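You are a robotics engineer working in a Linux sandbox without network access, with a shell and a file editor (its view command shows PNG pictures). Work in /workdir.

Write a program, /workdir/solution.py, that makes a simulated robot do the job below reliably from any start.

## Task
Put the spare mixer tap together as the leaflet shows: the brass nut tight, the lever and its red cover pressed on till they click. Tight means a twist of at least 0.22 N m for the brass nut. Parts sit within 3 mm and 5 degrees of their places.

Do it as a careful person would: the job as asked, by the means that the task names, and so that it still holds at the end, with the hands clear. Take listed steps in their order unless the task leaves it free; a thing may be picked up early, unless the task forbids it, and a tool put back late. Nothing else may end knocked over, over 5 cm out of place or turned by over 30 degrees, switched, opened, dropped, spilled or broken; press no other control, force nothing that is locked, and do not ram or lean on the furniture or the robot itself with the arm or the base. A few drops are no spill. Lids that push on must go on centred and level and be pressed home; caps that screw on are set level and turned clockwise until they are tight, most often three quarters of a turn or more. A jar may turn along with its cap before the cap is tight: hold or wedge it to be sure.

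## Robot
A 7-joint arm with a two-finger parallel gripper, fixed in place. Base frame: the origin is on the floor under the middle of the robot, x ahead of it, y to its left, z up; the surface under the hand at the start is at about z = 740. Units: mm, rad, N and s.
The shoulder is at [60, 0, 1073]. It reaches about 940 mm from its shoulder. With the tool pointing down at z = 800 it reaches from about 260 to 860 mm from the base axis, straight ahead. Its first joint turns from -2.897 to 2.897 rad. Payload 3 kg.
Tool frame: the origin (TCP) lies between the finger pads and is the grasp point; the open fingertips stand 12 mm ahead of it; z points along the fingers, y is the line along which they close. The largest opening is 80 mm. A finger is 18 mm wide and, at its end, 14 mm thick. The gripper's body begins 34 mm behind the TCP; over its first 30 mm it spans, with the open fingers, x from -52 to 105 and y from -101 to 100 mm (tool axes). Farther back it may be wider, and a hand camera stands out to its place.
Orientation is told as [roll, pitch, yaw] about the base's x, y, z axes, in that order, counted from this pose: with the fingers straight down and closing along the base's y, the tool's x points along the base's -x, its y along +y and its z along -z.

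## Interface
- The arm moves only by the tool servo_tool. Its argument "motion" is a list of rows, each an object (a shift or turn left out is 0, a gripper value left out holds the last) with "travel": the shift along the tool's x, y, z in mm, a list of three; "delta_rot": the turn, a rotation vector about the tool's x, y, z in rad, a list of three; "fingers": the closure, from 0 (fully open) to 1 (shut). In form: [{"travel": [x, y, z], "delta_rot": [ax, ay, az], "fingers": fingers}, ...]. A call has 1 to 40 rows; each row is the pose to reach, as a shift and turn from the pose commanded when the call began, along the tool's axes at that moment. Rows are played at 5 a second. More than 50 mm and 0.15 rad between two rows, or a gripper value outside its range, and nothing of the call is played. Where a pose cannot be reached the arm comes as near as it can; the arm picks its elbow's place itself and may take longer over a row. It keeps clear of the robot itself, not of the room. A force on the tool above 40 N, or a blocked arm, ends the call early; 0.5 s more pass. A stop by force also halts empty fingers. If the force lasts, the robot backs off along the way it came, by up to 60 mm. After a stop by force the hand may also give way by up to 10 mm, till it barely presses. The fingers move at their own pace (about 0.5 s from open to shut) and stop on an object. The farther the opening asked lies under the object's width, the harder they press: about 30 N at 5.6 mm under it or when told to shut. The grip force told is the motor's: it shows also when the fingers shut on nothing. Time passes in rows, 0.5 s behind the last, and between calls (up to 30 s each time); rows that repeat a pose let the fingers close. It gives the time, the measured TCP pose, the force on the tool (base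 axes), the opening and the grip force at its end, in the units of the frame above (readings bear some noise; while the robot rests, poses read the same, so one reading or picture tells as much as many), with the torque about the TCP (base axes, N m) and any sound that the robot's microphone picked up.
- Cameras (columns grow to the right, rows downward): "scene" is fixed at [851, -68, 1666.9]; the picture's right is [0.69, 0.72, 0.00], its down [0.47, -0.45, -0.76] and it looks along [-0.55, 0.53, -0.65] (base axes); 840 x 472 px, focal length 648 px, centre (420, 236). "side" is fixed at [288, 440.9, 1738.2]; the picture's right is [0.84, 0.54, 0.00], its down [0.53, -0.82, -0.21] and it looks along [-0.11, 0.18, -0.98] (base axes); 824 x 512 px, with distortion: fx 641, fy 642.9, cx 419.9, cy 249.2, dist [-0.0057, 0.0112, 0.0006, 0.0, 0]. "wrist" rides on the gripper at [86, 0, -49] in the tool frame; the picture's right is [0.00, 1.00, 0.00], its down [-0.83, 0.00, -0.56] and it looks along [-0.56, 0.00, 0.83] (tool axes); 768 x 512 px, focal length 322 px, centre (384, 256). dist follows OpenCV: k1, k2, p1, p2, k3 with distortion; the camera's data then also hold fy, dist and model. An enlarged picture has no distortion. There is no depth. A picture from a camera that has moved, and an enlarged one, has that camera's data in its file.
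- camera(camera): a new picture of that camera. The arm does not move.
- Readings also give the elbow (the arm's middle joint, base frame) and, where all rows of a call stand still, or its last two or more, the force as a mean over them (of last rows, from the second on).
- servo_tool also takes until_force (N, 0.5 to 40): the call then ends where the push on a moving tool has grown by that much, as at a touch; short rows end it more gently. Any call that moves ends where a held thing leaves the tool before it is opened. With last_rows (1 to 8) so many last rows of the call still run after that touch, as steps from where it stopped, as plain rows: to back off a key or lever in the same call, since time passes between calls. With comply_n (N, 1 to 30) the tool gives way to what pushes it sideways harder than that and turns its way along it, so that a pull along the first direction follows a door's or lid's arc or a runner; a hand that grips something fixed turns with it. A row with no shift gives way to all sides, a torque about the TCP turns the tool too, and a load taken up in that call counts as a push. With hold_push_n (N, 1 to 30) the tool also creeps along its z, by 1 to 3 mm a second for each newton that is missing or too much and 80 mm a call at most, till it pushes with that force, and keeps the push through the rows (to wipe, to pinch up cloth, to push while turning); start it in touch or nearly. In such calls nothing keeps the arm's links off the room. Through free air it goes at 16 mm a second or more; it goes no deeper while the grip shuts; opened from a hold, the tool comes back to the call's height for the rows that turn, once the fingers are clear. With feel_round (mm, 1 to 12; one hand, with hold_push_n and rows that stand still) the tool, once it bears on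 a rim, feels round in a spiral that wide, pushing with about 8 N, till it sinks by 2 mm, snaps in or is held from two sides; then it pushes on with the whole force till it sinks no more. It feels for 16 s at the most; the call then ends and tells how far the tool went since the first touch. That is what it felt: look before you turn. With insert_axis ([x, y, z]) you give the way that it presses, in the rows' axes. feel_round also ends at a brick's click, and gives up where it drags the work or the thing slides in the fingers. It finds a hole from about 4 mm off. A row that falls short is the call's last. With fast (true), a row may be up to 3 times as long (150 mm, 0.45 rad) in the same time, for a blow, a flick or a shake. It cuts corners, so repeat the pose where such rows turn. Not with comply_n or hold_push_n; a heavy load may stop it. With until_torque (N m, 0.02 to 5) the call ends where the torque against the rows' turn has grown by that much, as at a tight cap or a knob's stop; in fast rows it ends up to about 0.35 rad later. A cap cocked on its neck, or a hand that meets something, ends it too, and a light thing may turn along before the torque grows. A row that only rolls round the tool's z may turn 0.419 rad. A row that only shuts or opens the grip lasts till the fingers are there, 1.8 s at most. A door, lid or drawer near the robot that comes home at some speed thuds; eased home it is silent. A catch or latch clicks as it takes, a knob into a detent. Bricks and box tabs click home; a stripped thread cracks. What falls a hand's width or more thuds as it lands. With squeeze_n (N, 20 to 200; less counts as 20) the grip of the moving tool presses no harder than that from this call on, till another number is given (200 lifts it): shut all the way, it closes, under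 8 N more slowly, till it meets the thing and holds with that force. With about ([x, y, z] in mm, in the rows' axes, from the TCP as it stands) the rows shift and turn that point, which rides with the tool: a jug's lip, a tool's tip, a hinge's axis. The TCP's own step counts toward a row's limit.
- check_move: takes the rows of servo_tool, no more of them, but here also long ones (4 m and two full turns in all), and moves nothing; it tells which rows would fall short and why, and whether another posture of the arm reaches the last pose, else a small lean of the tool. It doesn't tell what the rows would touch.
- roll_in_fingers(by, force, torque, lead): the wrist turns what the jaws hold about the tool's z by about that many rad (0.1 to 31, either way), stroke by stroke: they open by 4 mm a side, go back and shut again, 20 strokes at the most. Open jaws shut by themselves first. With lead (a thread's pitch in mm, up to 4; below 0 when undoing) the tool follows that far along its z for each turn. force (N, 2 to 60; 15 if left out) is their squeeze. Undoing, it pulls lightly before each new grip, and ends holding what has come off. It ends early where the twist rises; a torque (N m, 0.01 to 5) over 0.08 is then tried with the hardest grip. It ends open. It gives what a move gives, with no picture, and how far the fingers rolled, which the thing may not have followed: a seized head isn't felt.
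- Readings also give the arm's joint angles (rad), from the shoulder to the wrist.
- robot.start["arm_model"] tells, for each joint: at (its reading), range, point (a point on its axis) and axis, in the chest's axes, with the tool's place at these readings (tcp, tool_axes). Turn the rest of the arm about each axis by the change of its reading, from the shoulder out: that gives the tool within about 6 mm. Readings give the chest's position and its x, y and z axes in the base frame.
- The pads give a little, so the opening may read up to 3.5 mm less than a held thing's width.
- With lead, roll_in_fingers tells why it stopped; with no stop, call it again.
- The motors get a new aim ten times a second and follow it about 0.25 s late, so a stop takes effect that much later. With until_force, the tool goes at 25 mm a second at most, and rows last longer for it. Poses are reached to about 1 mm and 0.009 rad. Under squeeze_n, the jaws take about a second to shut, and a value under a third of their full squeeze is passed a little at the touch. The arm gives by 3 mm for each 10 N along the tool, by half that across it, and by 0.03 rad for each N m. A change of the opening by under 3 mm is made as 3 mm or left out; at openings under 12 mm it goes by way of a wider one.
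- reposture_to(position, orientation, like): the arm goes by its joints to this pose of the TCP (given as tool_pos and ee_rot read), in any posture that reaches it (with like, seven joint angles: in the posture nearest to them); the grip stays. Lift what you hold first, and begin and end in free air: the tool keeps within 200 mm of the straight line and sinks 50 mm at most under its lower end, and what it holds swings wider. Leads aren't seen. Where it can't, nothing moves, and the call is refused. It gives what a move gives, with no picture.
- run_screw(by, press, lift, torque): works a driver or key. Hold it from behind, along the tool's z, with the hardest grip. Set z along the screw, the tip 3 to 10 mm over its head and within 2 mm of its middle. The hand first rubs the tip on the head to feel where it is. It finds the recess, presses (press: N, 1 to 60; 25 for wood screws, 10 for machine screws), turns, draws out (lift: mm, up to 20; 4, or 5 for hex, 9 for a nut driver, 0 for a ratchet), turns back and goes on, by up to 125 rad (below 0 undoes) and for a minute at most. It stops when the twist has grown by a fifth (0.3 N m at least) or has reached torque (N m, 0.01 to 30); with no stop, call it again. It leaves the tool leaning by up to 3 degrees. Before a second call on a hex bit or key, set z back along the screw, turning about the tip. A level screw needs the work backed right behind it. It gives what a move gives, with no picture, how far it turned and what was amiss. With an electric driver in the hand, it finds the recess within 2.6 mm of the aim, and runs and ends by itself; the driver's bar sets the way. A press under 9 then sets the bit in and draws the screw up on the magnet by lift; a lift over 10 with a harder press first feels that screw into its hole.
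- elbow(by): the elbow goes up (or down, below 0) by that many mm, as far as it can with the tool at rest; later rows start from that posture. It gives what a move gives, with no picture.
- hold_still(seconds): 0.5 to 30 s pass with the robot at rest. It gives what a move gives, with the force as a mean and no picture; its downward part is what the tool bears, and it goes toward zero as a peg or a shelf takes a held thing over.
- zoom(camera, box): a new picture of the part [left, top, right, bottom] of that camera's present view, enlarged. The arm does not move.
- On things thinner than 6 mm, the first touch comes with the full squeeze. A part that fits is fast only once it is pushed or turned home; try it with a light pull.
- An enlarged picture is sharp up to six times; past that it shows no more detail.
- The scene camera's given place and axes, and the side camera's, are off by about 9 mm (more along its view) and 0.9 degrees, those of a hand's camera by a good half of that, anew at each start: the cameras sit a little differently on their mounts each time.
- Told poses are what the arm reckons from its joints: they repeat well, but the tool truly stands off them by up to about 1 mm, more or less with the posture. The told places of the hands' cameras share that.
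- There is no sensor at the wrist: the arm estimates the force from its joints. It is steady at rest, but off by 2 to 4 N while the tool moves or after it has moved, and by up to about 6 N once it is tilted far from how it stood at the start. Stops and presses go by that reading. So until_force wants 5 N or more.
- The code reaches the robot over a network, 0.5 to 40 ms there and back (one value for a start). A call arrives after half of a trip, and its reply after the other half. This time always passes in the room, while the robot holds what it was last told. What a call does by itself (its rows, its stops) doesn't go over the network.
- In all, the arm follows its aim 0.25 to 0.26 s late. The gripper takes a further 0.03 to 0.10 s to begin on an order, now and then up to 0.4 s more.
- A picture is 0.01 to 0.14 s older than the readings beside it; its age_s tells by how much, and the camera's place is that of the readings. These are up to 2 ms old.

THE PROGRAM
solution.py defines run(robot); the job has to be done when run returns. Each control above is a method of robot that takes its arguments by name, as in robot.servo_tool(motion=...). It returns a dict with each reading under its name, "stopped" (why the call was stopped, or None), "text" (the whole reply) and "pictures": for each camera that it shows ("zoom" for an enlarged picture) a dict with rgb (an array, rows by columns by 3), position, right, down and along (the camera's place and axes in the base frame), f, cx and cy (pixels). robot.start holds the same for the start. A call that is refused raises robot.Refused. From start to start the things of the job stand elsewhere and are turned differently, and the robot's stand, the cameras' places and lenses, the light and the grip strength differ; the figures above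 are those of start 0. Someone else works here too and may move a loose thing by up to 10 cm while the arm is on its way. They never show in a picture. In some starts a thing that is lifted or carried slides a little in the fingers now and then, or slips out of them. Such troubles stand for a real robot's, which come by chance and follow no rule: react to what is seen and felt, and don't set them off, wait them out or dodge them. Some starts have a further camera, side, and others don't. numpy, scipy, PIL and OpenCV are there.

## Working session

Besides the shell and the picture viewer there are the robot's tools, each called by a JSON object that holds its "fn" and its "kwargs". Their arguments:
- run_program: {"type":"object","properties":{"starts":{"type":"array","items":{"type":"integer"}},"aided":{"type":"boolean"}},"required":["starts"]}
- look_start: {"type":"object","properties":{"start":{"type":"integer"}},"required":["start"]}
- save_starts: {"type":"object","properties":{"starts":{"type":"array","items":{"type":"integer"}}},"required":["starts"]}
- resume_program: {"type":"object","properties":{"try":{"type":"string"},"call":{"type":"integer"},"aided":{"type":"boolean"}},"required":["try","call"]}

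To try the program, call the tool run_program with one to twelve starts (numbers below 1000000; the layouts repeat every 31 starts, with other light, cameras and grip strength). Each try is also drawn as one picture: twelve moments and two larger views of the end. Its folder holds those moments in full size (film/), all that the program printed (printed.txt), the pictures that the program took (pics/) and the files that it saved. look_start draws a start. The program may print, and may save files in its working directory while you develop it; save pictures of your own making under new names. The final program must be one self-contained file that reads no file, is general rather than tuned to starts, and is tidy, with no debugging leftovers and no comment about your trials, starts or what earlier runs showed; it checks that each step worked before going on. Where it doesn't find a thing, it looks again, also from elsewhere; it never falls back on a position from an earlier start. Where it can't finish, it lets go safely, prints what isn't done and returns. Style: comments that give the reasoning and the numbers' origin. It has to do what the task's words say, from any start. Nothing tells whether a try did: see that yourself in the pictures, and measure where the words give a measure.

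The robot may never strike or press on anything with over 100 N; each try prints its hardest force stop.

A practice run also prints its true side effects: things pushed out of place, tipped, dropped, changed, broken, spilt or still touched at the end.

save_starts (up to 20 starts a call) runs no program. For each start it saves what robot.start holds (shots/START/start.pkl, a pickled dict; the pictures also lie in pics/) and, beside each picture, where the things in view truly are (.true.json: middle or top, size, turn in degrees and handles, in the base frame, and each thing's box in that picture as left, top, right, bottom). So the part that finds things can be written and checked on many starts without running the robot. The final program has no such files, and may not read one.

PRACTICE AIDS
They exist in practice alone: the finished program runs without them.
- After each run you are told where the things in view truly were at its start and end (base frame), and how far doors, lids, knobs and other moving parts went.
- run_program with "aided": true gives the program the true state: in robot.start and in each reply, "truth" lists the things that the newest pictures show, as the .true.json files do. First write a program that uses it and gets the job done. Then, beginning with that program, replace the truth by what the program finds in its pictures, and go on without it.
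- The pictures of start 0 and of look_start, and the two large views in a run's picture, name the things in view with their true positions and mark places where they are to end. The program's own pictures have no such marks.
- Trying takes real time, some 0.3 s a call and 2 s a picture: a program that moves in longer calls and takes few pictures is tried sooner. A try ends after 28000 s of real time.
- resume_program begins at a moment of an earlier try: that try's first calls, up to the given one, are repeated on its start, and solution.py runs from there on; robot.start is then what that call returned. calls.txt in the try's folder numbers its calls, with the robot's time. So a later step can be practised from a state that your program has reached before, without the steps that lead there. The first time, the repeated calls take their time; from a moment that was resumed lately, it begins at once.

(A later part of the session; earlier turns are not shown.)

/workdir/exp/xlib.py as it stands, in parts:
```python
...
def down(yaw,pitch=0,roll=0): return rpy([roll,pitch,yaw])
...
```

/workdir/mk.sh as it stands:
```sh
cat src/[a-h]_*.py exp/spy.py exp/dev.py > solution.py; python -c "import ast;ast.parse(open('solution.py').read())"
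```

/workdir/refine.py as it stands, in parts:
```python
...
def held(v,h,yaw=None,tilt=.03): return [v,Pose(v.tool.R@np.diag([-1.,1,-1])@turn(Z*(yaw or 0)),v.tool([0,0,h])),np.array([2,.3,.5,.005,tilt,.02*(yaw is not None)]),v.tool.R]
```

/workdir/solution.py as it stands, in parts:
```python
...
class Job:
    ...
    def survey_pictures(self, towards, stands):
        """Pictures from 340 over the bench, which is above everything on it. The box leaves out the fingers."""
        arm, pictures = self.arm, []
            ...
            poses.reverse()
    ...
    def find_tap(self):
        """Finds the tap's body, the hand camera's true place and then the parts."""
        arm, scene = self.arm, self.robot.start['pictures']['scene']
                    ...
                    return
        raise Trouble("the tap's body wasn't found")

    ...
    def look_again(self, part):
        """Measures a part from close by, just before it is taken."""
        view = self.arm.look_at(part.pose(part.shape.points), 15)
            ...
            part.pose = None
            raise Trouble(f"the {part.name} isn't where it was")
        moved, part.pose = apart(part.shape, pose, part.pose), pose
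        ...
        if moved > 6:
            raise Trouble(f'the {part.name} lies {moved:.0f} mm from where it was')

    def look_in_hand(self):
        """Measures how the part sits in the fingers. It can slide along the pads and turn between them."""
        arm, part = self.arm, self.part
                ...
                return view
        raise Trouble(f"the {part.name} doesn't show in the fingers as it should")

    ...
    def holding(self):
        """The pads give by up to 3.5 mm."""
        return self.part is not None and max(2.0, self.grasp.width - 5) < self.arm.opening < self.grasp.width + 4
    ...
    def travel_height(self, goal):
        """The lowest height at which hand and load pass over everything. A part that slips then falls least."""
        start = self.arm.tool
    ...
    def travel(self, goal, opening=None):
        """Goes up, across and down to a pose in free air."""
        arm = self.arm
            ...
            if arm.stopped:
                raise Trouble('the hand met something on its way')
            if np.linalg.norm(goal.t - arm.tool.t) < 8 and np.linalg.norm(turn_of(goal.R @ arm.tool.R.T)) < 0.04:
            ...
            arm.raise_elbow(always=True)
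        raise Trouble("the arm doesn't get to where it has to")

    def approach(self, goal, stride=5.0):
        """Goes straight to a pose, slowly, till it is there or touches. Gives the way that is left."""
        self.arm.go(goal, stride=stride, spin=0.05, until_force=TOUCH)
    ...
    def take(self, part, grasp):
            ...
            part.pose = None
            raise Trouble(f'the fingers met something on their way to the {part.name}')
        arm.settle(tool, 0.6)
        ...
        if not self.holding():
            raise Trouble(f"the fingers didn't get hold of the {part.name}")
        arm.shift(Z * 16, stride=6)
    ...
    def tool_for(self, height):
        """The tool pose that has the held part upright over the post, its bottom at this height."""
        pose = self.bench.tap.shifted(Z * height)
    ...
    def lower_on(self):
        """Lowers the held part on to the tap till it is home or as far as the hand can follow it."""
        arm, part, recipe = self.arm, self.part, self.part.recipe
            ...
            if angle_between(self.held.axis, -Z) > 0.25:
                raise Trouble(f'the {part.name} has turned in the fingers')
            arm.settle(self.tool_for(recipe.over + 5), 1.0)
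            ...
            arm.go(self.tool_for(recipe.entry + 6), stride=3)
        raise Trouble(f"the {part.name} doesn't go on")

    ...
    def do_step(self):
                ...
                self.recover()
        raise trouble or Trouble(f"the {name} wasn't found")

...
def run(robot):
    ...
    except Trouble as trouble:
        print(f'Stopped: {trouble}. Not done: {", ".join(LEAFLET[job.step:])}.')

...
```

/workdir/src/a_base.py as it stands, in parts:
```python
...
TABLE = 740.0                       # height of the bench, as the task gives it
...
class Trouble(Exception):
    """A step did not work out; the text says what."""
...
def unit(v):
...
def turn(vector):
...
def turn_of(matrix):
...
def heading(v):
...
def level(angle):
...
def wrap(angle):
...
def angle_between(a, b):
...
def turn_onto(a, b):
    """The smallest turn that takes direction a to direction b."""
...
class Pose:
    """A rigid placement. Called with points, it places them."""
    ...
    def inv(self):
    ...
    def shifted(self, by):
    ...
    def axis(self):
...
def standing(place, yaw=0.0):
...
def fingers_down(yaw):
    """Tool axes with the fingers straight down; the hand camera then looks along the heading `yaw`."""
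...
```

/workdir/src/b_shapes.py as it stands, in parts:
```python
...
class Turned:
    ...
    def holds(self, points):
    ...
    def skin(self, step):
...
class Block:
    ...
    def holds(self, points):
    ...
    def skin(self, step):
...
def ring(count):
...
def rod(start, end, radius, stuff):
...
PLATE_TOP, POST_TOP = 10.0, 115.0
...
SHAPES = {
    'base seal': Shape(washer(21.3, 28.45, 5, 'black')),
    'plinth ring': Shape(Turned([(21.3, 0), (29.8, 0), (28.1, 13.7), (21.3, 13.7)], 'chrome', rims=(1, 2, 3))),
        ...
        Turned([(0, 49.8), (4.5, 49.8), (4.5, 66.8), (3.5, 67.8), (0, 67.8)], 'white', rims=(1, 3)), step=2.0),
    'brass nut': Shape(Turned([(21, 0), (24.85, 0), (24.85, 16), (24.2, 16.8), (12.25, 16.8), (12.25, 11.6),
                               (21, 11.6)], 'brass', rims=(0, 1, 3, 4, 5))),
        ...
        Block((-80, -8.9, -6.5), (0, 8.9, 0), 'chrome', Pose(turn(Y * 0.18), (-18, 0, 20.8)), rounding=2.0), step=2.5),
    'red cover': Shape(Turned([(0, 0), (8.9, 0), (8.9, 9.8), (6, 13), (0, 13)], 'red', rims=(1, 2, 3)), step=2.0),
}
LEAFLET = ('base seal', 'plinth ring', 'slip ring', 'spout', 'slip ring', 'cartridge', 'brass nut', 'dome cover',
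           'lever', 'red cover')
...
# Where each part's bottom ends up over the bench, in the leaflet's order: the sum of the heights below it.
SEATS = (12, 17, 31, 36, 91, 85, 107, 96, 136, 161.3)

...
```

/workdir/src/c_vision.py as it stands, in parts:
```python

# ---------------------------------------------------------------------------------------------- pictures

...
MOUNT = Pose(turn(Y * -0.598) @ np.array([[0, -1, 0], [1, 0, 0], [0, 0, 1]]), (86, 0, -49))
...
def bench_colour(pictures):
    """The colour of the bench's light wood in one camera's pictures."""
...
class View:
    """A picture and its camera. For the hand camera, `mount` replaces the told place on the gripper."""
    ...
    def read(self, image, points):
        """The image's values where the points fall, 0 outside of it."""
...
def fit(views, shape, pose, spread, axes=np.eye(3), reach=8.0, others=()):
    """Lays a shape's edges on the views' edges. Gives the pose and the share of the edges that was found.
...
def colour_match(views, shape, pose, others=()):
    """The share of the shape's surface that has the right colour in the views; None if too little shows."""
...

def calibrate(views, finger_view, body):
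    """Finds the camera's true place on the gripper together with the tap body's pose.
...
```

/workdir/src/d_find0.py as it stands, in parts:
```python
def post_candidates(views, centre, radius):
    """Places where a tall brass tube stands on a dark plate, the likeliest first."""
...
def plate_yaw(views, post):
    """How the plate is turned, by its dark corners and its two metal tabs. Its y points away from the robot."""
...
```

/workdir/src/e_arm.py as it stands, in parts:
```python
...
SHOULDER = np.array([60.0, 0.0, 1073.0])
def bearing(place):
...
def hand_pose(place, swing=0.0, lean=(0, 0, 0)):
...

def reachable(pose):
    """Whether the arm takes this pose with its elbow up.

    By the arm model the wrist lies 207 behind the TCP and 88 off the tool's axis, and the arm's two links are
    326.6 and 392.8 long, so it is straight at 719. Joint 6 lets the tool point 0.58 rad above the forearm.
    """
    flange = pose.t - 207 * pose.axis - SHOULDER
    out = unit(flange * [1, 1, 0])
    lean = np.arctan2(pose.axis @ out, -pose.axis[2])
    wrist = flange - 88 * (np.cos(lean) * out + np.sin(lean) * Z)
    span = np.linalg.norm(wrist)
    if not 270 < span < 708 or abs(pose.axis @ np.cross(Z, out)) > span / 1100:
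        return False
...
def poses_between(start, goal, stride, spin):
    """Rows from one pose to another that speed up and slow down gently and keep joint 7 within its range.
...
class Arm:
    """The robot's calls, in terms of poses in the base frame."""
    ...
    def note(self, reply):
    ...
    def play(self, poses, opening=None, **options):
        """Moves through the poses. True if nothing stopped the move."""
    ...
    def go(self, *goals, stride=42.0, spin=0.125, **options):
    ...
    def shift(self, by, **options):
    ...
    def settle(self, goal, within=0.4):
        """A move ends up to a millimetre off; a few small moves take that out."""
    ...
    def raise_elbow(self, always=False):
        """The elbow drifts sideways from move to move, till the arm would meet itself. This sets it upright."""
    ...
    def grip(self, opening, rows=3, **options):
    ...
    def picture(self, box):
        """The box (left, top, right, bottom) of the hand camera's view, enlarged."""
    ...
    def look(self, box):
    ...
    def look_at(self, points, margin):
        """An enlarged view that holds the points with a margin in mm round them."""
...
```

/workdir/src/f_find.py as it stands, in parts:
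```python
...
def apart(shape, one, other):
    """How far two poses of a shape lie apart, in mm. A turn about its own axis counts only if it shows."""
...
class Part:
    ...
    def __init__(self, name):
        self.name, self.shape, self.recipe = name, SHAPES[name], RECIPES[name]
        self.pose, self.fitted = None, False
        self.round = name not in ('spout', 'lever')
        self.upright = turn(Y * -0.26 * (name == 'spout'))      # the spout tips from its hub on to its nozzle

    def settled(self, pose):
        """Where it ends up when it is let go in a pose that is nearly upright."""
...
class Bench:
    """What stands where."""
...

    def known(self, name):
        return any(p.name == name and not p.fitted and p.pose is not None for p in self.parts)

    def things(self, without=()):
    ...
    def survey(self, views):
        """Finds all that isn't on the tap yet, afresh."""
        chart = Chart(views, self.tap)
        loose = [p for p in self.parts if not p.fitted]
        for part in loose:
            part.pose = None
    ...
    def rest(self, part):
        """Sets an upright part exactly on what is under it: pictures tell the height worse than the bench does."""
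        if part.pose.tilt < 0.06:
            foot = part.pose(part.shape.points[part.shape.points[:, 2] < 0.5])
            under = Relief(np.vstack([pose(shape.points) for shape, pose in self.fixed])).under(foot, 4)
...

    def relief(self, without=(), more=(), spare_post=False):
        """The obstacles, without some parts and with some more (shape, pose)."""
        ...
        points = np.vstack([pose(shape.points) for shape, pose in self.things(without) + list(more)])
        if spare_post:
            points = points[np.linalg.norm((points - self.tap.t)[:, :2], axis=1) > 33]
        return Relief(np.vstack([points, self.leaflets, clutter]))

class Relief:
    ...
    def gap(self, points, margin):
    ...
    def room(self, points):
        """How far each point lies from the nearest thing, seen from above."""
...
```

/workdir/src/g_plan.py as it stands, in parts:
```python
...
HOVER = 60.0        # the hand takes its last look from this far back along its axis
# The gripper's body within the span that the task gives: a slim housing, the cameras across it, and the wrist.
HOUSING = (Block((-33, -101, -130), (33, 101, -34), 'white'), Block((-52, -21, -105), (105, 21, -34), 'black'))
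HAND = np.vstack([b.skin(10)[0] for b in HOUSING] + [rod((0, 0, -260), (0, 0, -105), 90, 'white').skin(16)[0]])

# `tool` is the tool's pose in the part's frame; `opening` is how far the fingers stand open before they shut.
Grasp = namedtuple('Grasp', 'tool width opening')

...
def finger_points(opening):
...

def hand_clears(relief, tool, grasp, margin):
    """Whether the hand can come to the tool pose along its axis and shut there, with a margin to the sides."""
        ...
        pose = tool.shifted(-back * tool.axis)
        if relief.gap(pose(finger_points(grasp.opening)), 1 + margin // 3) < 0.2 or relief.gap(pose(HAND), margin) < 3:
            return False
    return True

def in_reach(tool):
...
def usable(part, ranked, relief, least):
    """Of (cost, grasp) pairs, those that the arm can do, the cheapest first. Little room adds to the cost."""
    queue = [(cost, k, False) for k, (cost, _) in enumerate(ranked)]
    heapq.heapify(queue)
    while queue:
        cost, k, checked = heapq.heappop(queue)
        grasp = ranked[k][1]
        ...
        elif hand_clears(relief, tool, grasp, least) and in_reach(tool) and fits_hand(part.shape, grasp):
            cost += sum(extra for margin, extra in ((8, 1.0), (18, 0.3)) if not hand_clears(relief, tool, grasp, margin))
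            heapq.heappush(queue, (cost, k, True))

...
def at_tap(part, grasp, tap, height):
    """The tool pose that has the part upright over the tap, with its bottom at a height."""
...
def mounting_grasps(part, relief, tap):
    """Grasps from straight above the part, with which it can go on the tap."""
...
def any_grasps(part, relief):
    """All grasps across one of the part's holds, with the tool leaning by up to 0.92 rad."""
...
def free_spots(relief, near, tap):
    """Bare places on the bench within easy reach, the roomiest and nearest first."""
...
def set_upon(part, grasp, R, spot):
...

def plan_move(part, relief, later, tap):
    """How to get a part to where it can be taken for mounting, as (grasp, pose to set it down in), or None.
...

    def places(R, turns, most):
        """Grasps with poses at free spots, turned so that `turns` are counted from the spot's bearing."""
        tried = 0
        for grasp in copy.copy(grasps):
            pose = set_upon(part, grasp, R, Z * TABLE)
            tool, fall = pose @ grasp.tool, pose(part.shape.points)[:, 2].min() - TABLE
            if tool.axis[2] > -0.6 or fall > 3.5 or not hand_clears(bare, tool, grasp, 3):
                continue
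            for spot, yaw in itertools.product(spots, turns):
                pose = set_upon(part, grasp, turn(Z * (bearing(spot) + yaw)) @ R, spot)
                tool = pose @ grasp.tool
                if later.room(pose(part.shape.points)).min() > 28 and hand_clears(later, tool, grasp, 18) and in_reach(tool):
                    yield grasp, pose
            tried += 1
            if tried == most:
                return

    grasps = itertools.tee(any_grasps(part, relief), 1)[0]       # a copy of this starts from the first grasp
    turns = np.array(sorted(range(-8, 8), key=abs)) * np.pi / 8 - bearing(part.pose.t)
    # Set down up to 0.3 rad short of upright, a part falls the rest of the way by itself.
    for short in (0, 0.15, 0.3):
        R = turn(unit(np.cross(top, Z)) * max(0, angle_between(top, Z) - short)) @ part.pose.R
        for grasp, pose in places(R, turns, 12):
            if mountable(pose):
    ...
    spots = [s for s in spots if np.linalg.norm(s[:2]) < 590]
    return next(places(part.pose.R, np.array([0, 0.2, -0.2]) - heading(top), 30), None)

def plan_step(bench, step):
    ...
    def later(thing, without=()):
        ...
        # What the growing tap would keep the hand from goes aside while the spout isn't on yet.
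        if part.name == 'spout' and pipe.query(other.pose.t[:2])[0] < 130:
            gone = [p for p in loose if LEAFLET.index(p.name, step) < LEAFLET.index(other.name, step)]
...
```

```bash
cd /workdir && python - <<'E'
import re
def sub(f,a,b,n=1):
    s=open(f).read(); assert s.count(a)>=1,(f,a); 
    if n==1: assert s.count(a)==1,(f,a,s.count(a))
    open(f,'w').write(s.replace(a,b))
sub('src/b_shapes.py',"SEATS = (12, 17, 31, 36, 91, 85, 107, 96, 136, 161.3)","SEATS = (12, 17, 31.8, 37, 93, 85, 106.7, 97.2, 136.4, 161.4)")
sub('src/e_arm.py','''def reachable(pose):
    """Whether the arm takes this pose with its elbow up.

    By the arm model the wrist lies 207 behind the TCP and 88 off the tool's axis, and the arm's two links are
    326.6 and 392.8 long, so it is straight at 719. Joint 6 lets the tool point 0.58 rad above the forearm.
    """
    flange = pose.t - 207 * pose.axis - SHOULDER
    out = unit(flange * [1, 1, 0])
    lean = np.arctan2(pose.axis @ out, -pose.axis[2])
    wrist = flange - 88 * (np.cos(lean) * out + np.sin(lean) * Z)
    span = np.linalg.norm(wrist)
''','''def wrist_of(pose):
    """The wrist joint's place, the way that the arm points and the tool's lean that way.

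    By the arm model the wrist lies 207 behind the TCP and 88 off the tool's axis.
    """
    flange = pose.t - 207 * pose.axis
    out = level(bearing(flange))
    lean = np.arctan2(pose.axis @ out, -pose.axis[2])
    return flange - 88 * (np.cos(lean) * out + np.sin(lean) * Z), out, lean


def reachable(pose):
    """Whether the arm takes this pose with its elbow up.

    Its two links are 326.6 and 392.8 long, so it is straight at 719. Joint 6 lets the tool point 0.58 rad above
    the forearm.
    """
    wrist, out, lean = wrist_of(pose)
    wrist = wrist - SHOULDER
    span = np.linalg.norm(wrist)
''')
sub('src/g_plan.py','''
# `tool` is the tool's''','''# The forearm's end round the wrist joint, with x along the arm. It is 116 thick and bulges out to the left.
FOREARM = np.vstack([rod((x, -65, z), (x, 135, z), 58, 'white').skin(16)[0] for x, z in ((0, 0), (-70, 20))])

# `tool` is the tool's''')
sub('src/g_plan.py','''def hand_clears(relief''','''def hand_points(tool):
    wrist, out, _ = wrist_of(tool)
    return np.vstack([tool(HAND), standing(wrist, heading(out))(FOREARM)])


def hand_clears(relief''')
sub('src/g_plan.py','''        if relief.gap(pose(finger_points(grasp.opening)), 1 + margin // 3) < 0.2 or relief.gap(pose(HAND), margin) < 3:
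            return False
''','''        if relief.gap(pose(finger_points(grasp.opening)), 1 + margin // 3) < 0.2:
            return False
        if relief.gap(hand_points(pose), margin) < 3:
            return False
''')
sub('src/g_plan.py','''    """Of (cost, grasp) pairs, those that the arm can do, the cheapest first. Little room adds to the cost."""
''','''    """Of (cost, grasp) pairs, those that the arm can do, the cheapest first.

    Little room adds to the cost, and so does a likeness to a grasp that has failed.
    """
''')
sub('src/g_plan.py','''            cost += sum(extra for margin, extra in ((8, 1.0), (18, 0.3)) if not hand_clears(relief, tool, grasp, margin))
''','''            cost += sum(more for margin, more in ((8, 1.0), (18, 0.3)) if not hand_clears(relief, tool, grasp, margin))
            cost += 1.5 * sum(np.linalg.norm(f.t - tool.t) < 25 and np.linalg.norm(turn_of(f.R @ tool.R.T)) < 0.5
                              for f in part.failed)
''')
sub('src/g_plan.py','''def plan_move(part''','''def places(part, grasp, R, spots, turns, relief):
    """Poses in which the held part can be set down: R is turned by a spot's bearing and by one of `turns`."""
    for spot, yaw in itertools.product(spots, turns):
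        pose = set_upon(part, grasp, turn(Z * (bearing(spot) + yaw)) @ R, spot)
        tool = pose @ grasp.tool
        if relief.room(pose(part.shape.points)).min() > 28 and hand_clears(relief, tool, grasp, 18) and in_reach(tool):
            yield pose


def plan_move(part''')
sub('src/g_plan.py','''    def places(R, turns, most):
        """Grasps with poses at free spots, turned so that `turns` are counted from the spot's bearing."""
        tried = 0
        for grasp in copy.copy(grasps):
            pose = set_upon(part, grasp, R, Z * TABLE)
            tool, fall = pose @ grasp.tool, pose(part.shape.points)[:, 2].min() - TABLE
            if tool.axis[2] > -0.6 or fall > 3.5 or not hand_clears(bare, tool, grasp, 3):
                continue
            for spot, yaw in itertools.product(spots, turns):
                pose = set_upon(part, grasp, turn(Z * (bearing(spot) + yaw)) @ R, spot)
                tool = pose @ grasp.tool
                if later.room(pose(part.shape.points)).min() > 28 and hand_clears(later, tool, grasp, 18) and in_reach(tool):
                    yield grasp, pose
            tried += 1
            if tried == most:
                return

    grasps = itertools.tee(any_grasps(part, relief), 1)[0]       # a copy of this starts from the first grasp
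    turns = np.array(sorted(range(-8, 8), key=abs)) * np.pi / 8 - bearing(part.pose.t)
''','''    def sets_gently(grasp, R):
        """Whether the part, with these axes, gets down to the bench before the hand does."""
        pose = set_upon(part, grasp, R, SHOULDER * X + (500, 0, TABLE))
        tool, fall = pose @ grasp.tool, pose(part.shape.points)[:, 2].min() - TABLE
        return tool.axis[2] < -0.6 and fall < 3.5 and bare.gap(tool(HAND), 0) > 3

    def moves(R, turns, most):
        for grasp in itertools.islice((g for g in copy.copy(grasps) if sets_gently(g, R)), most):
            yield from ((grasp, pose) for pose in places(part, grasp, R, spots, turns, later))

    grasps = itertools.tee(any_grasps(part, relief), 1)[0]       # a copy of this starts from the first grasp
''')
sub('src/g_plan.py',"pose = set_upon(part, grasp, R, SHOULDER * X + (500, 0, TABLE))","pose = set_upon(part, grasp, R, Z * TABLE)")
sub('src/g_plan.py',"in places(R, turns, 12)","in moves(R, TURNS - bearing(part.pose.t), 12)")
sub('src/g_plan.py',"next(places(part.pose.R,","next(moves(part.pose.R,")
sub('src/g_plan.py',"# The gripper's body within","TURNS = np.array(sorted(range(-8, 8), key=abs)) * np.pi / 8       # all round, the smallest first\n# The gripper's body within")
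sub('src/g_plan.py',"        if part.name == 'spout' and pipe.query(other.pose.t[:2])[0] < 130:","        if part.name == 'spout':")
sub('src/f_find.py',"        self.pose, self.fitted = None, False\n","        self.pose, self.fitted = None, False\n        self.failed = []        # tool poses from which the fingers didn't get it\n")
sub('src/f_find.py','''    def relief(self, without=(), more=(), spare_post=False):''','''    def relief(self, without=(), more=()):''')
sub('src/f_find.py','''        if spare_post:
            points = points[np.linalg.norm((points - self.tap.t)[:, :2], axis=1) > 33]
''','')
sub('src/f_find.py','''    def known(self, name):
        return any(p.name == name and not p.fitted and p.pose is not None for p in self.parts)
''','''    def missing(self, name):
        return any(p.name == name and p.pose is None for p in self.parts)

    def on_tap(self, part):
        return part.pose is not None and np.linalg.norm((part.pose.t - self.tap.t)[:2]) < 25
''')
sub('src/f_find.py',"        if part.pose.tilt < 0.06:\n            foot","        if part.pose.tilt < 0.06 and not self.on_tap(part):\n            foot")
sub('src/f_find.py',"        loose = [p for p in self.parts if not p.fitted]\n        for part in loose:","        loose = [p for p in self.parts if not self.on_tap(p)]\n        for part in loose:")
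E
cat > src/h_job.py <<'E'


# ----------------------------------------------------------------------------------------------- the job

TOUCH = 6.0         # the force reading is off by up to 4 N while the arm moves
# Where the hand camera stands for a survey, as (bearing from the tap's, distance from the shoulder).
SURVEYS = (((0.49, 520), (0.35, 350), (0, 350), (0, 560), (-0.35, 350), (-0.49, 520)),
           ((0.62, 380), (0.25, 600), (0.17, 270), (-0.2, 270), (-0.25, 600), (-0.66, 380)))
DROPPED = 3         # the first three rings fall the last of their way; the spout drives them home
FASTENED = ('brass nut', 'lever', 'red cover')


class Job:
    def __init__(self, robot):
        self.robot, self.arm = robot, Arm(robot)
        self.bench = None
        self.step = 0
        self.part = self.grasp = self.held = None       # what the hand carries; `held` is its pose in the tool frame

    # Looking

    def survey_pictures(self, towards, stands):
        """Pictures from 340 over the bench, which is above everything on it. The box leaves out the fingers."""
        arm, pictures = self.arm, []
        poses = [hand_pose(SHOULDER * X + level(towards + angle) * (radius + 86) + Z * (TABLE + 340))
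                 for angle, radius in stands]
        if wrap(bearing(arm.tool.t) - towards) < 0:
            poses.reverse()
        for pose in poses:
            self.travel(pose, 80)
            pictures.append(arm.picture((106, 0, 661, 370)))
        return pictures

    def find_tap(self):
        """Finds the tap's body, the hand camera's true place and then the parts."""
        arm, scene = self.arm, self.robot.start['pictures']['scene']
        guesses = post_candidates([View(scene, bench_colour([scene]))], (0, 0), 900)[:2]
        for towards in [bearing(g) for g in guesses] + [bearing(arm.tool.t) + angle for angle in (-0.6, 0.6)]:
            pictures = self.survey_pictures(towards, SURVEYS[0])
            arm.bench = bench_colour(pictures)
            views = [View(p, arm.bench, MOUNT) for p in pictures]
            for post in post_candidates(views, SHOULDER + level(towards) * 600, 350)[:2]:
                if self.measure_tap(post):
                    self.bench.survey([View(p, arm.bench, arm.mount) for p in pictures])
                    return
        raise Trouble("the tap's body wasn't found")

    def measure_tap(self, post):
        arm = self.arm
        for swings, opening in (((-1.6, 0, 1.6), 56), ((2.6, 0.8, -1.0), 40)):
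            views = []
            for swing in swings:
                self.travel(hand_pose(post + Z * 175, swing), 80)
                views.append(arm.look_at(post + np.vstack([ring(12) * 60, ring(12) * 22 + Z * POST_TOP]), 8))
            arm.grip(opening)
            fingers = arm.look((160, 310, 608, 512))
            mount, tap, quality = calibrate(views, fingers, standing(post, plate_yaw(views, post)))
            print('TAP', tap.t, tap.yaw, quality, (MOUNT.inv() @ mount).t)  #DBG
            if quality > 0.55:      # a true match finds 0.7 of the edges or more, a false one about 0.35
                arm.mount, self.bench = mount, Bench(tap)
                return True
        return False

    def search(self, name):
        """Surveys the bench till the parts of this name are found: if need be from elsewhere, too."""
        pictures = []
        for stands in SURVEYS:
            pictures += self.survey_pictures(bearing(self.bench.tap.t), stands)
            self.bench.survey([View(p, self.arm.bench, self.arm.mount) for p in pictures])
            if not self.bench.missing(name):
                return

    def look_again(self, part):
        """Measures a part from close by, just before it is taken."""
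        view = self.arm.look_at(part.pose(part.shape.points), 15)
        tipped = part.pose.tilt > 0.06 or part.name == 'spout' or self.bench.on_tap(part)
        spread = [3, 3, 1.5, 0.05, 0.04, 0.04] if tipped else [4, 4, 0.4, 0, 0, 0.06 * (not part.round)]
        others = self.bench.things([part])
        pose, edges = fit([view], part.shape, part.pose, spread, turn(Z * part.pose.yaw), 10, others)
        colours = colour_match([view], part.shape, pose, others)
        print('AGAIN', part.name, pose.t, pose.t - part.pose.t, turn_of(pose.R @ part.pose.R.T), round(edges, 2), colours)  #DBG
        if not plain_match(edges, colours):
            part.pose = None
            raise Trouble(f"the {part.name} isn't where it was")
        moved, part.pose = apart(part.shape, pose, part.pose), pose
        self.bench.rest(part)
        if moved > 7:
            raise Trouble(f'the {part.name} lies {moved:.0f} mm from where it was')

    def look_in_hand(self):
        """Measures how the part sits in the fingers. It can slide along the pads and turn between them."""
        arm, part = self.arm, self.part
        guess = arm.tool @ self.held
        view = arm.look_at(guess(part.shape.points[part.shape.points[:, 0] > -90]), 12)
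        sag = 0.06 if part.recipe.holds[0].offset else 0.008
        for spread, reach in (([1.5, 0.3, 1.2, sag, 0.05, 0.02], 6), ([5, 0.6, 5, 2 * sag, 0.2, 0.08], 15)):
            pose, edges = fit([view], part.shape, guess, spread, arm.tool.R, reach)
            print('HELD', part.name, (pose.t - guess.t) @ arm.tool.R, turn_of(pose.R @ guess.R.T) @ arm.tool.R * 57.3, round(edges, 2))  #DBG
            if edges > 0.55:
                self.held = arm.tool.inv() @ pose
                return
        raise Trouble(f"the {part.name} doesn't show in the fingers as it should")

    def look_on_tap(self, part, from_here):
        """Looks for the step's part on the tap and notes its pose, or None. True if it sits in its seat."""
        arm, tap = self.arm, self.bench.tap
        seat, others = tap.shifted(Z * SEATS[self.step]), self.bench.things([part])
        highest = max(part.recipe.entry, SEATS[self.step]) + 3
        both = np.vstack([pose(part.shape.points) for pose in (seat, tap.shifted(Z * highest))])

        def match(views, guess, spread, reach):
            pose, edges = fit(views, part.shape, guess, spread + [0.06 * (not part.round)], tap.R, reach, others)
            colours = colour_match(views, part.shape, pose, others)
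            print('SEAT', part.name, len(views), pose.t - seat.t, turn_of(pose.R @ seat.R.T) * 57.3, round(edges, 2), colours)  #DBG
            return (edges if plain_match(edges, colours) else 0), pose

        def seated(views):
            quality, pose = match(views, seat, [0.5, 0.5, 1.0, 0.015, 0.015], 4)
            part.pose = pose if quality else None
            return quality > 0 and pose.tilt < 0.07 and apart(part.shape, pose, seat) < 2.2

        if from_here and seated([arm.look_at(seat(part.shape.points), 12)]):
            return True
        views = []
        for swing in (-0.9, 0.9):
            self.travel(hand_pose(tap.t + Z * (highest + 85), swing), 80)
            views.append(arm.look_at(both, 12))
        if seated(views):
            return True
        if part.pose is None:
            quality, pose = max((match(views, tap.shifted(Z * height), [2.5, 2.5, 3.5, 0.12, 0.12], 10)
                                 for height in np.arange(highest - 3, SEATS[self.step], -7)), key=lambda m: m[0])
            part.pose = pose if quality else None
        return False

    # Moving

    def holding(self):
        """The pads give by up to 3.5 mm."""
        return max(2.0, self.grasp.width - 5) < self.arm.opening < self.grasp.width + 4

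    def check_hold(self):
        if self.part is not None and not self.holding():
            raise Trouble(f'the {self.part.name} slipped in the fingers')

    def travel_height(self, goal):
        """The lowest height at which hand and load pass over everything."""
        start = self.arm.tool
        lowest = max(start.t[2], goal.t[2])
        if self.bench is None:
            return lowest
        points = np.vstack([finger_points(opening)[::3] for opening in (20, 80)])
        if self.part is not None:
            points = np.vstack([points, self.held(self.part.shape.points[::3])])
        elif np.linalg.norm((goal.t - start.t)[:2]) > 30:
            lowest = max(lowest, TABLE + 130)        # over any loose thing, also one that was moved unseen
        relief = self.bench.relief([self.part] if self.part else [])
        flat = [Pose(p.R, p.t * [1, 1, 0]) for p in (start, goal)]
        return max(lowest, *(14 - relief.gap(np.vstack([p(points), hand_points(p)]), 14)
                             for p in flat[:1] + poses_between(*flat, 20, 0.12)))

    def travel(self, goal, opening=None):
        """Goes up, across and down to a pose in free air."""
        arm = self.arm
        for _ in range(3):
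            height = self.travel_height(goal)
            way = [Pose(end.R, (*end.t[:2], height)) for end in (arm.tool, goal) if height > end.t[2] + 1]
            arm.go(*way, goal, stride=42 if self.part is None else 30, opening=opening)
            self.check_hold()
            if arm.stopped:
                raise Trouble('the hand met something on its way')
            if np.linalg.norm(goal.t - arm.tool.t) < 8 and np.linalg.norm(turn_of(goal.R @ arm.tool.R.T)) < 0.04:
                arm.raise_elbow()
                return
            arm.raise_elbow(always=True)
        raise Trouble("the arm doesn't get to where it has to")

    def approach(self, goal, stride=5.0, force=TOUCH):
        """Goes straight to a pose, slowly, till it is there or touches. Gives the way that is left."""
        self.arm.go(goal, stride=stride, spin=0.05, until_force=force)
        self.check_hold()
        return float(np.linalg.norm(goal.t - self.arm.tool.t))

    def take(self, part, grasp):
        arm = self.arm
        part.failed.append(part.pose @ grasp.tool)
        self.travel(part.failed[-1] @ Pose(t=Z * -HOVER), grasp.opening)
        self.look_again(part)
        tool = part.pose @ grasp.tool
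        arm.go(tool @ Pose(t=Z * -45), stride=8)
        self.grasp, amiss = grasp, 'met something on their way to'
        if self.approach(tool @ Pose(t=Z * -3)) < 3:
            arm.settle(tool, 0.6)
            arm.grip(0, squeeze_n=60)       # under a limit the jaws shut slowly; they press no more than 30 N anyway
            amiss = None if self.holding() else "didn't get hold of"
        if amiss:
            self.let_go()
            part.pose = part.pose if self.bench.on_tap(part) else None
            raise Trouble(f'the fingers {amiss} the {part.name}')
        self.part, self.held, part.failed = part, grasp.tool.inv(), []
        self.held.t[[0, 2]] = arm.tool.inv()(part.pose.t)[[0, 2]]       # the fingers centre it only along their line
        arm.shift(Z * 16, stride=6)
        self.check_hold()

    def let_go(self, pose=None):
        """Opens the fingers and draws the hand back along its axis; `pose` is where a held part is left."""
        arm = self.arm
        arm.grip(max(self.grasp.opening, arm.opening + 6 * (self.part is not None)))
        if self.part is not None:
            self.part.pose, self.part = pose, None
        arm.go(arm.tool @ Pose(t=Z * -HOVER), stride=15)

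    def set_down(self, pose):
        part = self.part
        self.travel((pose @ self.held.inv()).shifted(Z * 25))
        self.approach((pose @ self.held.inv()).shifted(Z * -3), stride=3)
        pose = self.arm.tool @ self.held
        self.let_go(part.settled(pose) if pose.tilt < 0.7 else pose)

    def put_aside(self):
        """Empties the hand after some trouble. What is still between the fingers is set down on a bare place."""
        arm, part = self.arm, self.part
        if part is None:
            return
        if arm.opening > 2:
            relief = self.bench.relief([part])
            self.grasp = Grasp(self.held.inv(), arm.opening, min(80, arm.opening + 16))
            spots = free_spots(relief, arm.tool.t, self.bench.tap)
            place = next(places(part, self.grasp, arm.tool.R @ self.held.R, spots, TURNS - bearing(arm.tool.t), relief),
                         None)
            try:
                if place is not None:
                    return self.set_down(place)
            except Trouble:
                pass
            if arm.opening > 2:
                arm.go(Pose(arm.tool.R, (*arm.tool.t[:2], TABLE + 10)), stride=5, until_force=TOUCH)
        self.let_go()

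    # Mounting

    def tool_for(self, height):
        """The tool pose that has the held part upright over the post, its bottom at this height."""
        pose = self.bench.tap.shifted(Z * height)
        if self.part.round:
            R = self.arm.tool.R @ self.held.R
            pose = Pose(turn_onto(R[:, 2], Z) @ R, pose.t)
        return pose @ self.held.inv()

    def height_of_part(self):
        return (self.arm.tool @ self.held).t[2] - self.bench.tap.t[2]

    def lower_on(self):
        """Lowers the held part on to the tap till it is home or as far as the hand can follow it."""
        arm, part, recipe = self.arm, self.part, self.part.recipe
        self.travel(at_tap(part, self.grasp, self.bench.tap, recipe.over + 14))
        end = max(recipe.release, SEATS[self.step] - 3)
        for attempt in range(4):
            self.look_in_hand()
            if angle_between(self.held.axis, -Z) > 0.25:
                raise Trouble(f'the {part.name} has turned in the fingers')
            arm.settle(self.tool_for(recipe.over + 5), 1.0)
            if recipe.entry < recipe.over:
                self.approach(self.tool_for(recipe.entry + 4))
            if self.height_of_part() < recipe.entry + 8:
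                arm.settle(self.tool_for(recipe.entry + 3))
                self.approach(self.tool_for(max(end, recipe.entry - 7)), stride=1.5)
            if attempt > 1 and self.height_of_part() > recipe.entry - 2.5:
                arm.play([arm.tool] * 2, hold_push_n=8, feel_round=2.5)
                self.check_hold()
            print('ENTRY', part.name, self.height_of_part(), arm.force)  #DBG
            if self.height_of_part() < recipe.entry - (0.5 if part.name == 'base seal' else 2.5):
                # A part that rubs, or that meets a ring which hangs on the post, needs a firmer push.
                for force in (TOUCH, 15):
                    if self.height_of_part() > max(end, SEATS[self.step]) + (0 if force == TOUCH else 5.5) + 1:
                        self.approach(self.tool_for(end), stride=4 if force == TOUCH else 2, force=force)
                print('DOWN', part.name, self.height_of_part(), arm.force)  #DBG
                return
            arm.go(self.tool_for(recipe.over + 10), stride=4)
        raise Trouble(f"the {part.name} doesn't go on")

    def tighten(self):
        """Screws the nut down. 0.32 N m leaves room over the 0.22 asked for; the thread's pitch is 1.5.

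        It is tight when a further try turns it hardly at all.
        """
        arm, rolled = self.arm, 0.0
        for _ in range(6):
            arm.note(self.robot.roll_in_fingers(by=24, force=20, torque=0.32, lead=1.5))
            rolled += arm.reply['fingers rolled']
            print('NUT', rolled, self.height_of_part())  #DBG
            if 'twist' in str(arm.stopped) and arm.reply['fingers rolled'] < 0.6:
                if self.height_of_part() < SEATS[self.step] + 2.5:
                    return
                break
        arm.note(self.robot.roll_in_fingers(by=-min(31, rolled + 3), force=20, lead=-1.5))
        arm.grip(0)
        raise Trouble("the brass nut doesn't run down and get tight")

    def press(self, clicks):
        """Pushes the held part till it clicks. If the grip is too weak for that, the fingertips press on its top."""
        arm, name = self.arm, self.part.name
        for force in (15, 21, 28):
            if arm.clicks == clicks:
                arm.shift(Z * -14, stride=1, until_force=force)
        top = self.bench.tap.shifted(Z * SEATS[self.step])(self.part.shape.points[self.part.shape.points[:, 0] > -10])
        if arm.clicks == clicks:
            self.let_go(self.bench.tap.shifted(Z * SEATS[self.step]))
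            over = Pose(fingers_down(arm.tool.yaw + np.pi), (*self.bench.tap.t[:2], top[:, 2].max() + 12))
            arm.go(over.shifted(Z * 15), stride=10, opening=0)
            arm.go(over.shifted(Z * -16), stride=1.5, until_force=36)
            arm.go(over.shifted(Z * HOVER), stride=10)
        if arm.clicks == clicks:
            raise Trouble(f"the {name} doesn't click")

    def mount(self):
        part, clicks = self.part, self.arm.clicks
        self.lower_on()
        if part.name == 'brass nut':
            self.tighten()
        elif part.name in FASTENED:
            self.press(clicks)
        if self.part is not None:
            self.let_go(self.bench.tap.shifted(Z * SEATS[self.step]))

    # The steps

    def next_move(self, name):
        """The part to take, its grasp, and the pose to set it down in or None to mount it."""
        bench = self.bench
        for part in bench.parts:
            if bench.on_tap(part) and not part.fitted:
                grasp = next(mounting_grasps(part, bench.relief([part]), bench.tap), None)
                if grasp is None:
                    raise Trouble(f"the {part.name} hangs on the tap where the fingers can't take it")
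                return part, grasp, None
        if bench.missing(name):
            self.search(name)
        if bench.missing(name):
            raise Trouble(f"the {name} wasn't found")
        return plan_step(bench, self.step)

    def is_done(self, part, mounted):
        """Whether the step's part is in place, now that the hand has let it go on the tap or has lost it."""
        if mounted and part.name in FASTENED:       # the twist or the click has told
            return True
        if self.look_on_tap(part, mounted):
            return part.name not in FASTENED
        if part.pose is not None:
            return self.step < DROPPED and part.pose.t[2] < TABLE + 72
        self.search(part.name)
        # It was felt going on and lies nowhere else, so it is on, though the light may not show it.
        return mounted and self.bench.missing(part.name)

    def do_step(self):
        """Works at the present step till its part is in place."""
        name, trouble, fails = LEAFLET[self.step], None, 0
        for _ in range(16):
            part, mounted = None, False
            try:
                part, grasp, place = self.next_move(name)
                print('=====', self.step, part.name, 'mount' if place is None else place.t, grasp.tool.t, grasp.opening)  #DBG
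                self.take(part, grasp)
                if place is not None:
                    self.set_down(place)
                    continue
                self.mount()
                mounted = True
            except Trouble as error:
                print('TROUBLE', error)  #DBG
                trouble, fails = error, fails + (part is None)
                carried = self.part is not None
                self.put_aside()
                if fails == 2:
                    break
                if part is None:
                    self.search(name)
                if not (carried and part.name == name and part.pose is None):
                    continue
            if self.is_done(part, mounted):
                part.fitted, part.pose = True, self.bench.tap.shifted(Z * SEATS[self.step])
                return
        raise trouble or Trouble(f"the {name} doesn't sit in its place")

    def stand_clear(self):
        """Leaves the hand empty, open and well over the bench."""
        self.put_aside()
        self.arm.go(Pose(self.arm.tool.R, (*self.arm.tool.t[:2], max(self.arm.tool.t[2], TABLE + 300))), stride=20)


def run(robot):
    job = Job(robot)
    try:
        job.find_tap()
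        for job.step in range(len(LEAFLET)):
            job.do_step()
        print('The tap is put together.')
    except (Trouble, robot.Refused) as trouble:
        print(f'Stopped: {trouble}. Not done: {", ".join(LEAFLET[job.step:])}.')
    job.stand_clear()
E
python - <<'E'
s=open('/workdir/src/c_vision.py').read()
s=s.replace('''def calibrate(views''','''def plain_match(edges, colours):
    """Whether a fit from close by is a true one.

    A part that is there matches 0.65 to 0.9 of its edges, or about 0.5 where it is dark or mirrors its
    surroundings; then its colour has to agree. The rims of other parts match up to 0.56.
    """
    return edges > 0.63 or (edges > 0.4 and (colours or 0) > 0.55)


def calibrate(views''')
open('/workdir/src/c_vision.py','w').write(s)
E
sh mk.sh; ls /tmp/bench*.pkl | wc -l; export OMP_NUM_THREADS=1; (python t36.py 0 1 2 3 4 6 7 > /tmp/a.txt 2>&1 & python t36.py 8 9 10 11 12 13 14 15 > /tmp/b.txt 2>&1; wait); cat /tmp/a.txt /tmp/b.txt | cut -c1-190
```

```text
15
== 0
   0 spout move m18 at[-18. 113.  45.] sw3.3 lean0.05 op16 part [-0. -0. 41.] w 55 -> at[ 189. -154.   47.] sw3.0 lean0.13 op16 tilt 0.26 0.5s
   3 red cover move m18 at[113. -24.  13.] sw2.4 lean0.00 op16 part [-0. -0. 13.] w 17.8 -> at[ 338. -231.   13.] sw2.4 lean0.00 op16 tilt 0.00 0.7s
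   3 lever move m18 at[ 99. 182.  41.] sw0.2 lean0.39 op16 part [-0. -1. 41.] w 7.6 -> at[-102. -234.   41.] sw2.2 lean0.39 op16 tilt 0.00 1.8s
   3 cartridge move m18 at[237.  70.  49.] sw2.1 lean0.13 op16 part [ 0.  0. 48.] w 23.1 -> at[147. -63.  49.] sw2.1 lean0.13 op16 tilt 0.00 1.2s
== 1
   3 brass nut move m18 at[-21. 105.  13.] sw2.8 lean0.00 op16 part [ 0. -0. 13.] w 49.7 -> at[  34. -185.   13.] sw2.8 lean0.00 op16 tilt 0.00 0.7s
   3 red cover move m18 at[ 50. 165.  14.] sw-0.0 lean0.13 op16 part [ 0.  0. 14.] w 17.8 -> at[ 204. -186.   14.] sw-0.0 lean0.13 op16 tilt 0.00 0.7s
   3 spout move m18 at[-322.  -77.   26.] sw-0.2 lean0.08 op16 part [-64.  -5.  42.] w 19.6 -> at[-223. -189.   27.] sw-1.7 lean0.08 op16 tilt 1.57 6.3s
   3 spout move m8 at[-175. -144.   30.] sw0.5 lean0.67 op16 part [ 1. -2. 58.] w 55 -> at[-301. -190.   63.] sw3.1 lean0.87 op16 tilt 0.26 9.5s
== 2
   1 plinth ring move m8 at[-13. 126.  14.] sw2.5 lean0.13 op16 part [ 0.  0. 14.] w 58.5 -> at[  51. -240.   14.] sw2.5 lean0.13 op16 tilt 0.00 0.5s
   3 slip ring move m18 at[-198.  127.   32.] sw2.4 lean0.13 op16 part [ 0.  0. 12.] w 56.2 -> at[-129. -208.   14.] sw2.4 lean0.13 op16 tilt 0.00 0.7s
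   3 red cover move m18 at[142.  71.  13.] sw1.9 lean0.00 op16 part [-0. -0. 13.] w 17.8 -> at[ 293. -204.   13.] sw1.9 lean0.00 op16 tilt 0.00 0.7s
   3 spout move m18 at[-317.  -74.   26.] sw-0.1 lean0.06 op16 part [-50.  -5.  36.] w 19.6 -> at[  72. -249.   28.] sw-1.7 lean0.06 op16 tilt 1.57 6.2s
   3 spout move m18 at[ 119. -285.   33.] sw0.4 lean0.03 op16 part [ 1. -5.  6.] w 55 -> at[ 119. -285.   33.] sw0.4 lean0.03 op16 tilt 1.57 11.3s
   3 spout move m18 at[ 119. -285.   33.] sw0.4 lean0.03 op16 part [ 1. -5.  6.] w 55 -> at[ 119. -285.   33.] sw0.4 lean0.03 op16 tilt 1.57 11.3s
   3 spout move m18 at[ 119. -285.   33.] sw0.4 lean0.03 op16 part [ 1. -5.  6.] w 55 -> at[ 119. -285.   33.] sw0.4 lean0.03 op16 tilt 1.57 10.8s
   6 brass nut direct m8 at[ -27. -107.   16.] sw0.0 lean0.00 op16 0.1s
== 3
   3 slip ring move m18 at[-190.  -53.   33.] sw1.4 lean0.00 op16 part [-0. -0. 13.] w 56.2 -> at[272. -59.  13.] sw1.4 lean0.00 op16 tilt 0.00 0.7s
   3 red cover move m18 at[ 78. -84.  13.] sw2.0 lean0.00 op16 part [-0. -0. 13.] w 17.8 -> at[  70. -122.   13.] sw3.2 lean0.00 op16 tilt 0.00 0.7s
== 4
   3 slip ring move m18 at[-201.   51.   32.] sw2.3 lean0.00 op16 part [ 0. -0. 12.] w 56.2 -> at[ 332. -167.   13.] sw2.3 lean0.00 op16 tilt 0.00 0.6s
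   6 brass nut direct m8 at[ -1. 114.  16.] sw0.6 lean0.00 op16 0.1s
== 6
   1 spout move m18 at[  -3. -132.   46.] sw1.3 lean0.14 op16 part [-1.  0. 41.] w 55 -> at[-124. -189.   46.] sw1.1 lean0.13 op16 tilt 0.26 2.2s
   3 cartridge move m18 at[187. 105.  48.] sw2.3 lean0.13 op16 part [ 0.  0. 48.] w 23.1 -> at[ 247. -187.   48.] sw2.3 lean0.13 op16 tilt 0.00 1.1s
   3 red cover move m18 at[297.  96.  15.] sw2.7 lean0.52 op16 part [ 0.  0. 15.] w 17.8 -> at[ 358. -256.   15.] sw1.5 lean0.52 op16 tilt 0.00 0.8s
   6 brass nut direct m8 at[-16. 110.  15.] sw2.7 lean0.00 op16 0.1s
== 7
   2 slip ring direct m8 at[-130.  -12.   30.] sw0.5 lean0.00 op16 0.1s
   3 red cover move m8 at[237. 207.  16.] sw3.2 lean0.39 op16 part [ 0.  1. 16.] w 17.8 -> at[425. -94.  16.] sw3.2 lean0.39 op16 tilt 0.00 0.9s
   4 slip ring direct m8 at[-150.   76.   30.] sw2.7 lean0.00 op16 0.1s
== 8
   3 red cover move m18 at[112. 127.  14.] sw-0.1 lean0.26 op16 part [ 0.  1. 14.] w 17.8 -> at[ 352. -236.   14.] sw-0.1 lean0.26 op16 tilt 0.00 0.8s
   4 slip ring direct m8 at[-145.   75.   29.] sw3.0 lean0.00 op16 0.1s
   8 lever direct m8 at[ 88. -97.  18.] sw0.4 lean0.00 op16 0.1s
== 9
   1 plinth ring move m18 at[125. 144.  16.] sw2.7 lean0.26 op16 part [ 1.  1. 15.] w 58.5 -> at[ 153. -164.   16.] sw2.7 lean0.26 op16 tilt 0.00 0.3s
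   3 dome cover move m18 at[ 27. 148.  22.] sw-0.4 lean0.13 op16 part [ 0.  0. 21.] w 57.4 -> at[ 119. -165.   22.] sw-0.4 lean0.13 op16 tilt 0.00 0.9s
   3 red cover move m3 at[309. 108.  17.] sw3.2 lean0.79 op16 part [-1. -1. 16.] w 17.8 -> at[ 296. -186.   17.] sw-1.1 lean0.79 op16 tilt 0.00 0.9s
   4 slip ring direct m8 at[-182.  102.   33.] sw0.9 lean0.00 op16 0.1s
== 10
   1 plinth ring move m18 at[199.   5.  14.] sw2.1 lean0.13 op16 part [ 0.  0. 14.] w 58.5 -> at[ 152. -145.   14.] sw2.1 lean0.13 op16 tilt 0.00 0.4s
   3 dome cover move m18 at[101.  66.  22.] sw3.3 lean0.13 op16 part [ 0.  0. 22.] w 57.4 -> at[ 151. -145.   22.] sw3.3 lean0.13 op16 tilt 0.00 0.9s
   3 cartridge move m18 at[ -6. 164.  49.] sw2.6 lean0.52 op16 part [ 0.  0. 49.] w 23.1 -> at[-103. -243.   49.] sw1.0 lean0.52 op16 tilt 0.00 0.8s
   3 red cover move m8 at[-79. 169.  15.] sw2.9 lean0.39 op16 part [ 0.  1. 16.] w 17.8 -> at[-255. -228.   15.] sw1.3 lean0.39 op16 tilt 0.00 0.8s
== 11
   3 red cover move m8 at[22. 86. 13.] sw2.2 lean0.00 op16 part [ 0. -0. 13.] w 17.8 -> at[ 246. -118.   13.] sw2.2 lean0.00 op16 tilt 0.00 1.1s
== 12
   3 lever move m18 at[ 36. -99.  18.] sw2.9 lean0.13 op16 part [ 0.  0. 19.] w 43 -> at[ 123. -180.   18.] sw3.0 lean0.13 op16 tilt 0.00 1.7s
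   3 red cover move m3 at[144. 160.  15.] sw3.3 lean0.26 op16 part [ 0.  1. 15.] w 17.8 -> at[ 285. -176.   15.] sw3.3 lean0.26 op16 tilt 0.00 1.1s
   3 spout move m18 at[-339.  -61.   27.] sw-0.2 lean0.07 op16 part [-61.  -5.  41.] w 19.6 -> at[-152. -218.   27.] sw-1.7 lean0.07 op16 tilt 1.55 4.1s
   3 spout move m8 at[ -98. -184.   31.] sw0.5 lean0.81 op16 part [ 1. -1. 54.] w 55 -> at[-297. -209.   59.] sw3.2 lean0.72 op16 tilt 0.26 8.0s
   4 slip ring direct m8 at[-157.   87.   29.] sw2.8 lean0.00 op16 0.1s
== 13
   3 slip ring move m18 at[-175.  138.   32.] sw2.1 lean0.13 op16 part [ 0.  0. 12.] w 56.2 -> at[ -95. -192.   14.] sw2.1 lean0.13 op16 tilt 0.00 0.6s
   3 lever move m18 at[328. 141.  19.] sw2.9 lean0.13 op16 part [ 0.  0. 19.] w 43 -> at[459. -82.  19.] sw2.9 lean0.13 op16 tilt 0.00 1.1s
   3 spout move m8 at[-328.   69.   33.] sw1.0 lean0.17 op16 part [1. 5. 5.] w 55 -> at[ 196. -159.   36.] sw-0.6 lean0.17 op16 tilt 1.53 1.2s
   3 spout move m18 at[ 232. -129.   35.] sw-0.7 lean0.71 op16 part [ 1.  2. 52.] w 55 -> at[ 304. -255.   57.] sw2.0 lean0.81 op16 tilt 0.26 8.8s
== 14
   2 slip ring direct m8 at[-130.   37.   30.] sw-1.0 lean0.00 op16 0.1s
   3 lever move m8 at[203. 251.  29.] sw0.6 lean0.52 op16 part [-0. -0. 28.] w 43 -> at[ 377. -114.   29.] sw0.6 lean0.52 op16 tilt 0.00 1.6s
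== 15
   3 red cover move m8 at[ 51. 171.  14.] sw-0.1 lean0.13 op16 part [ 0.  0. 14.] w 17.8 -> at[ 367. -174.   14.] sw-0.1 lean0.13 op16 tilt 0.00 0.9s
   3 lever move m18 at[315. 110.  20.] sw0.1 lean0.39 op16 part [ 1. -1. 21.] w 43 -> at[117. -41.  20.] sw1.6 lean0.39 op16 tilt 0.00 1.0s
   8 lever direct m8 at[118. -42.  18.] sw-1.0 lean0.00 op16 0.1s
```

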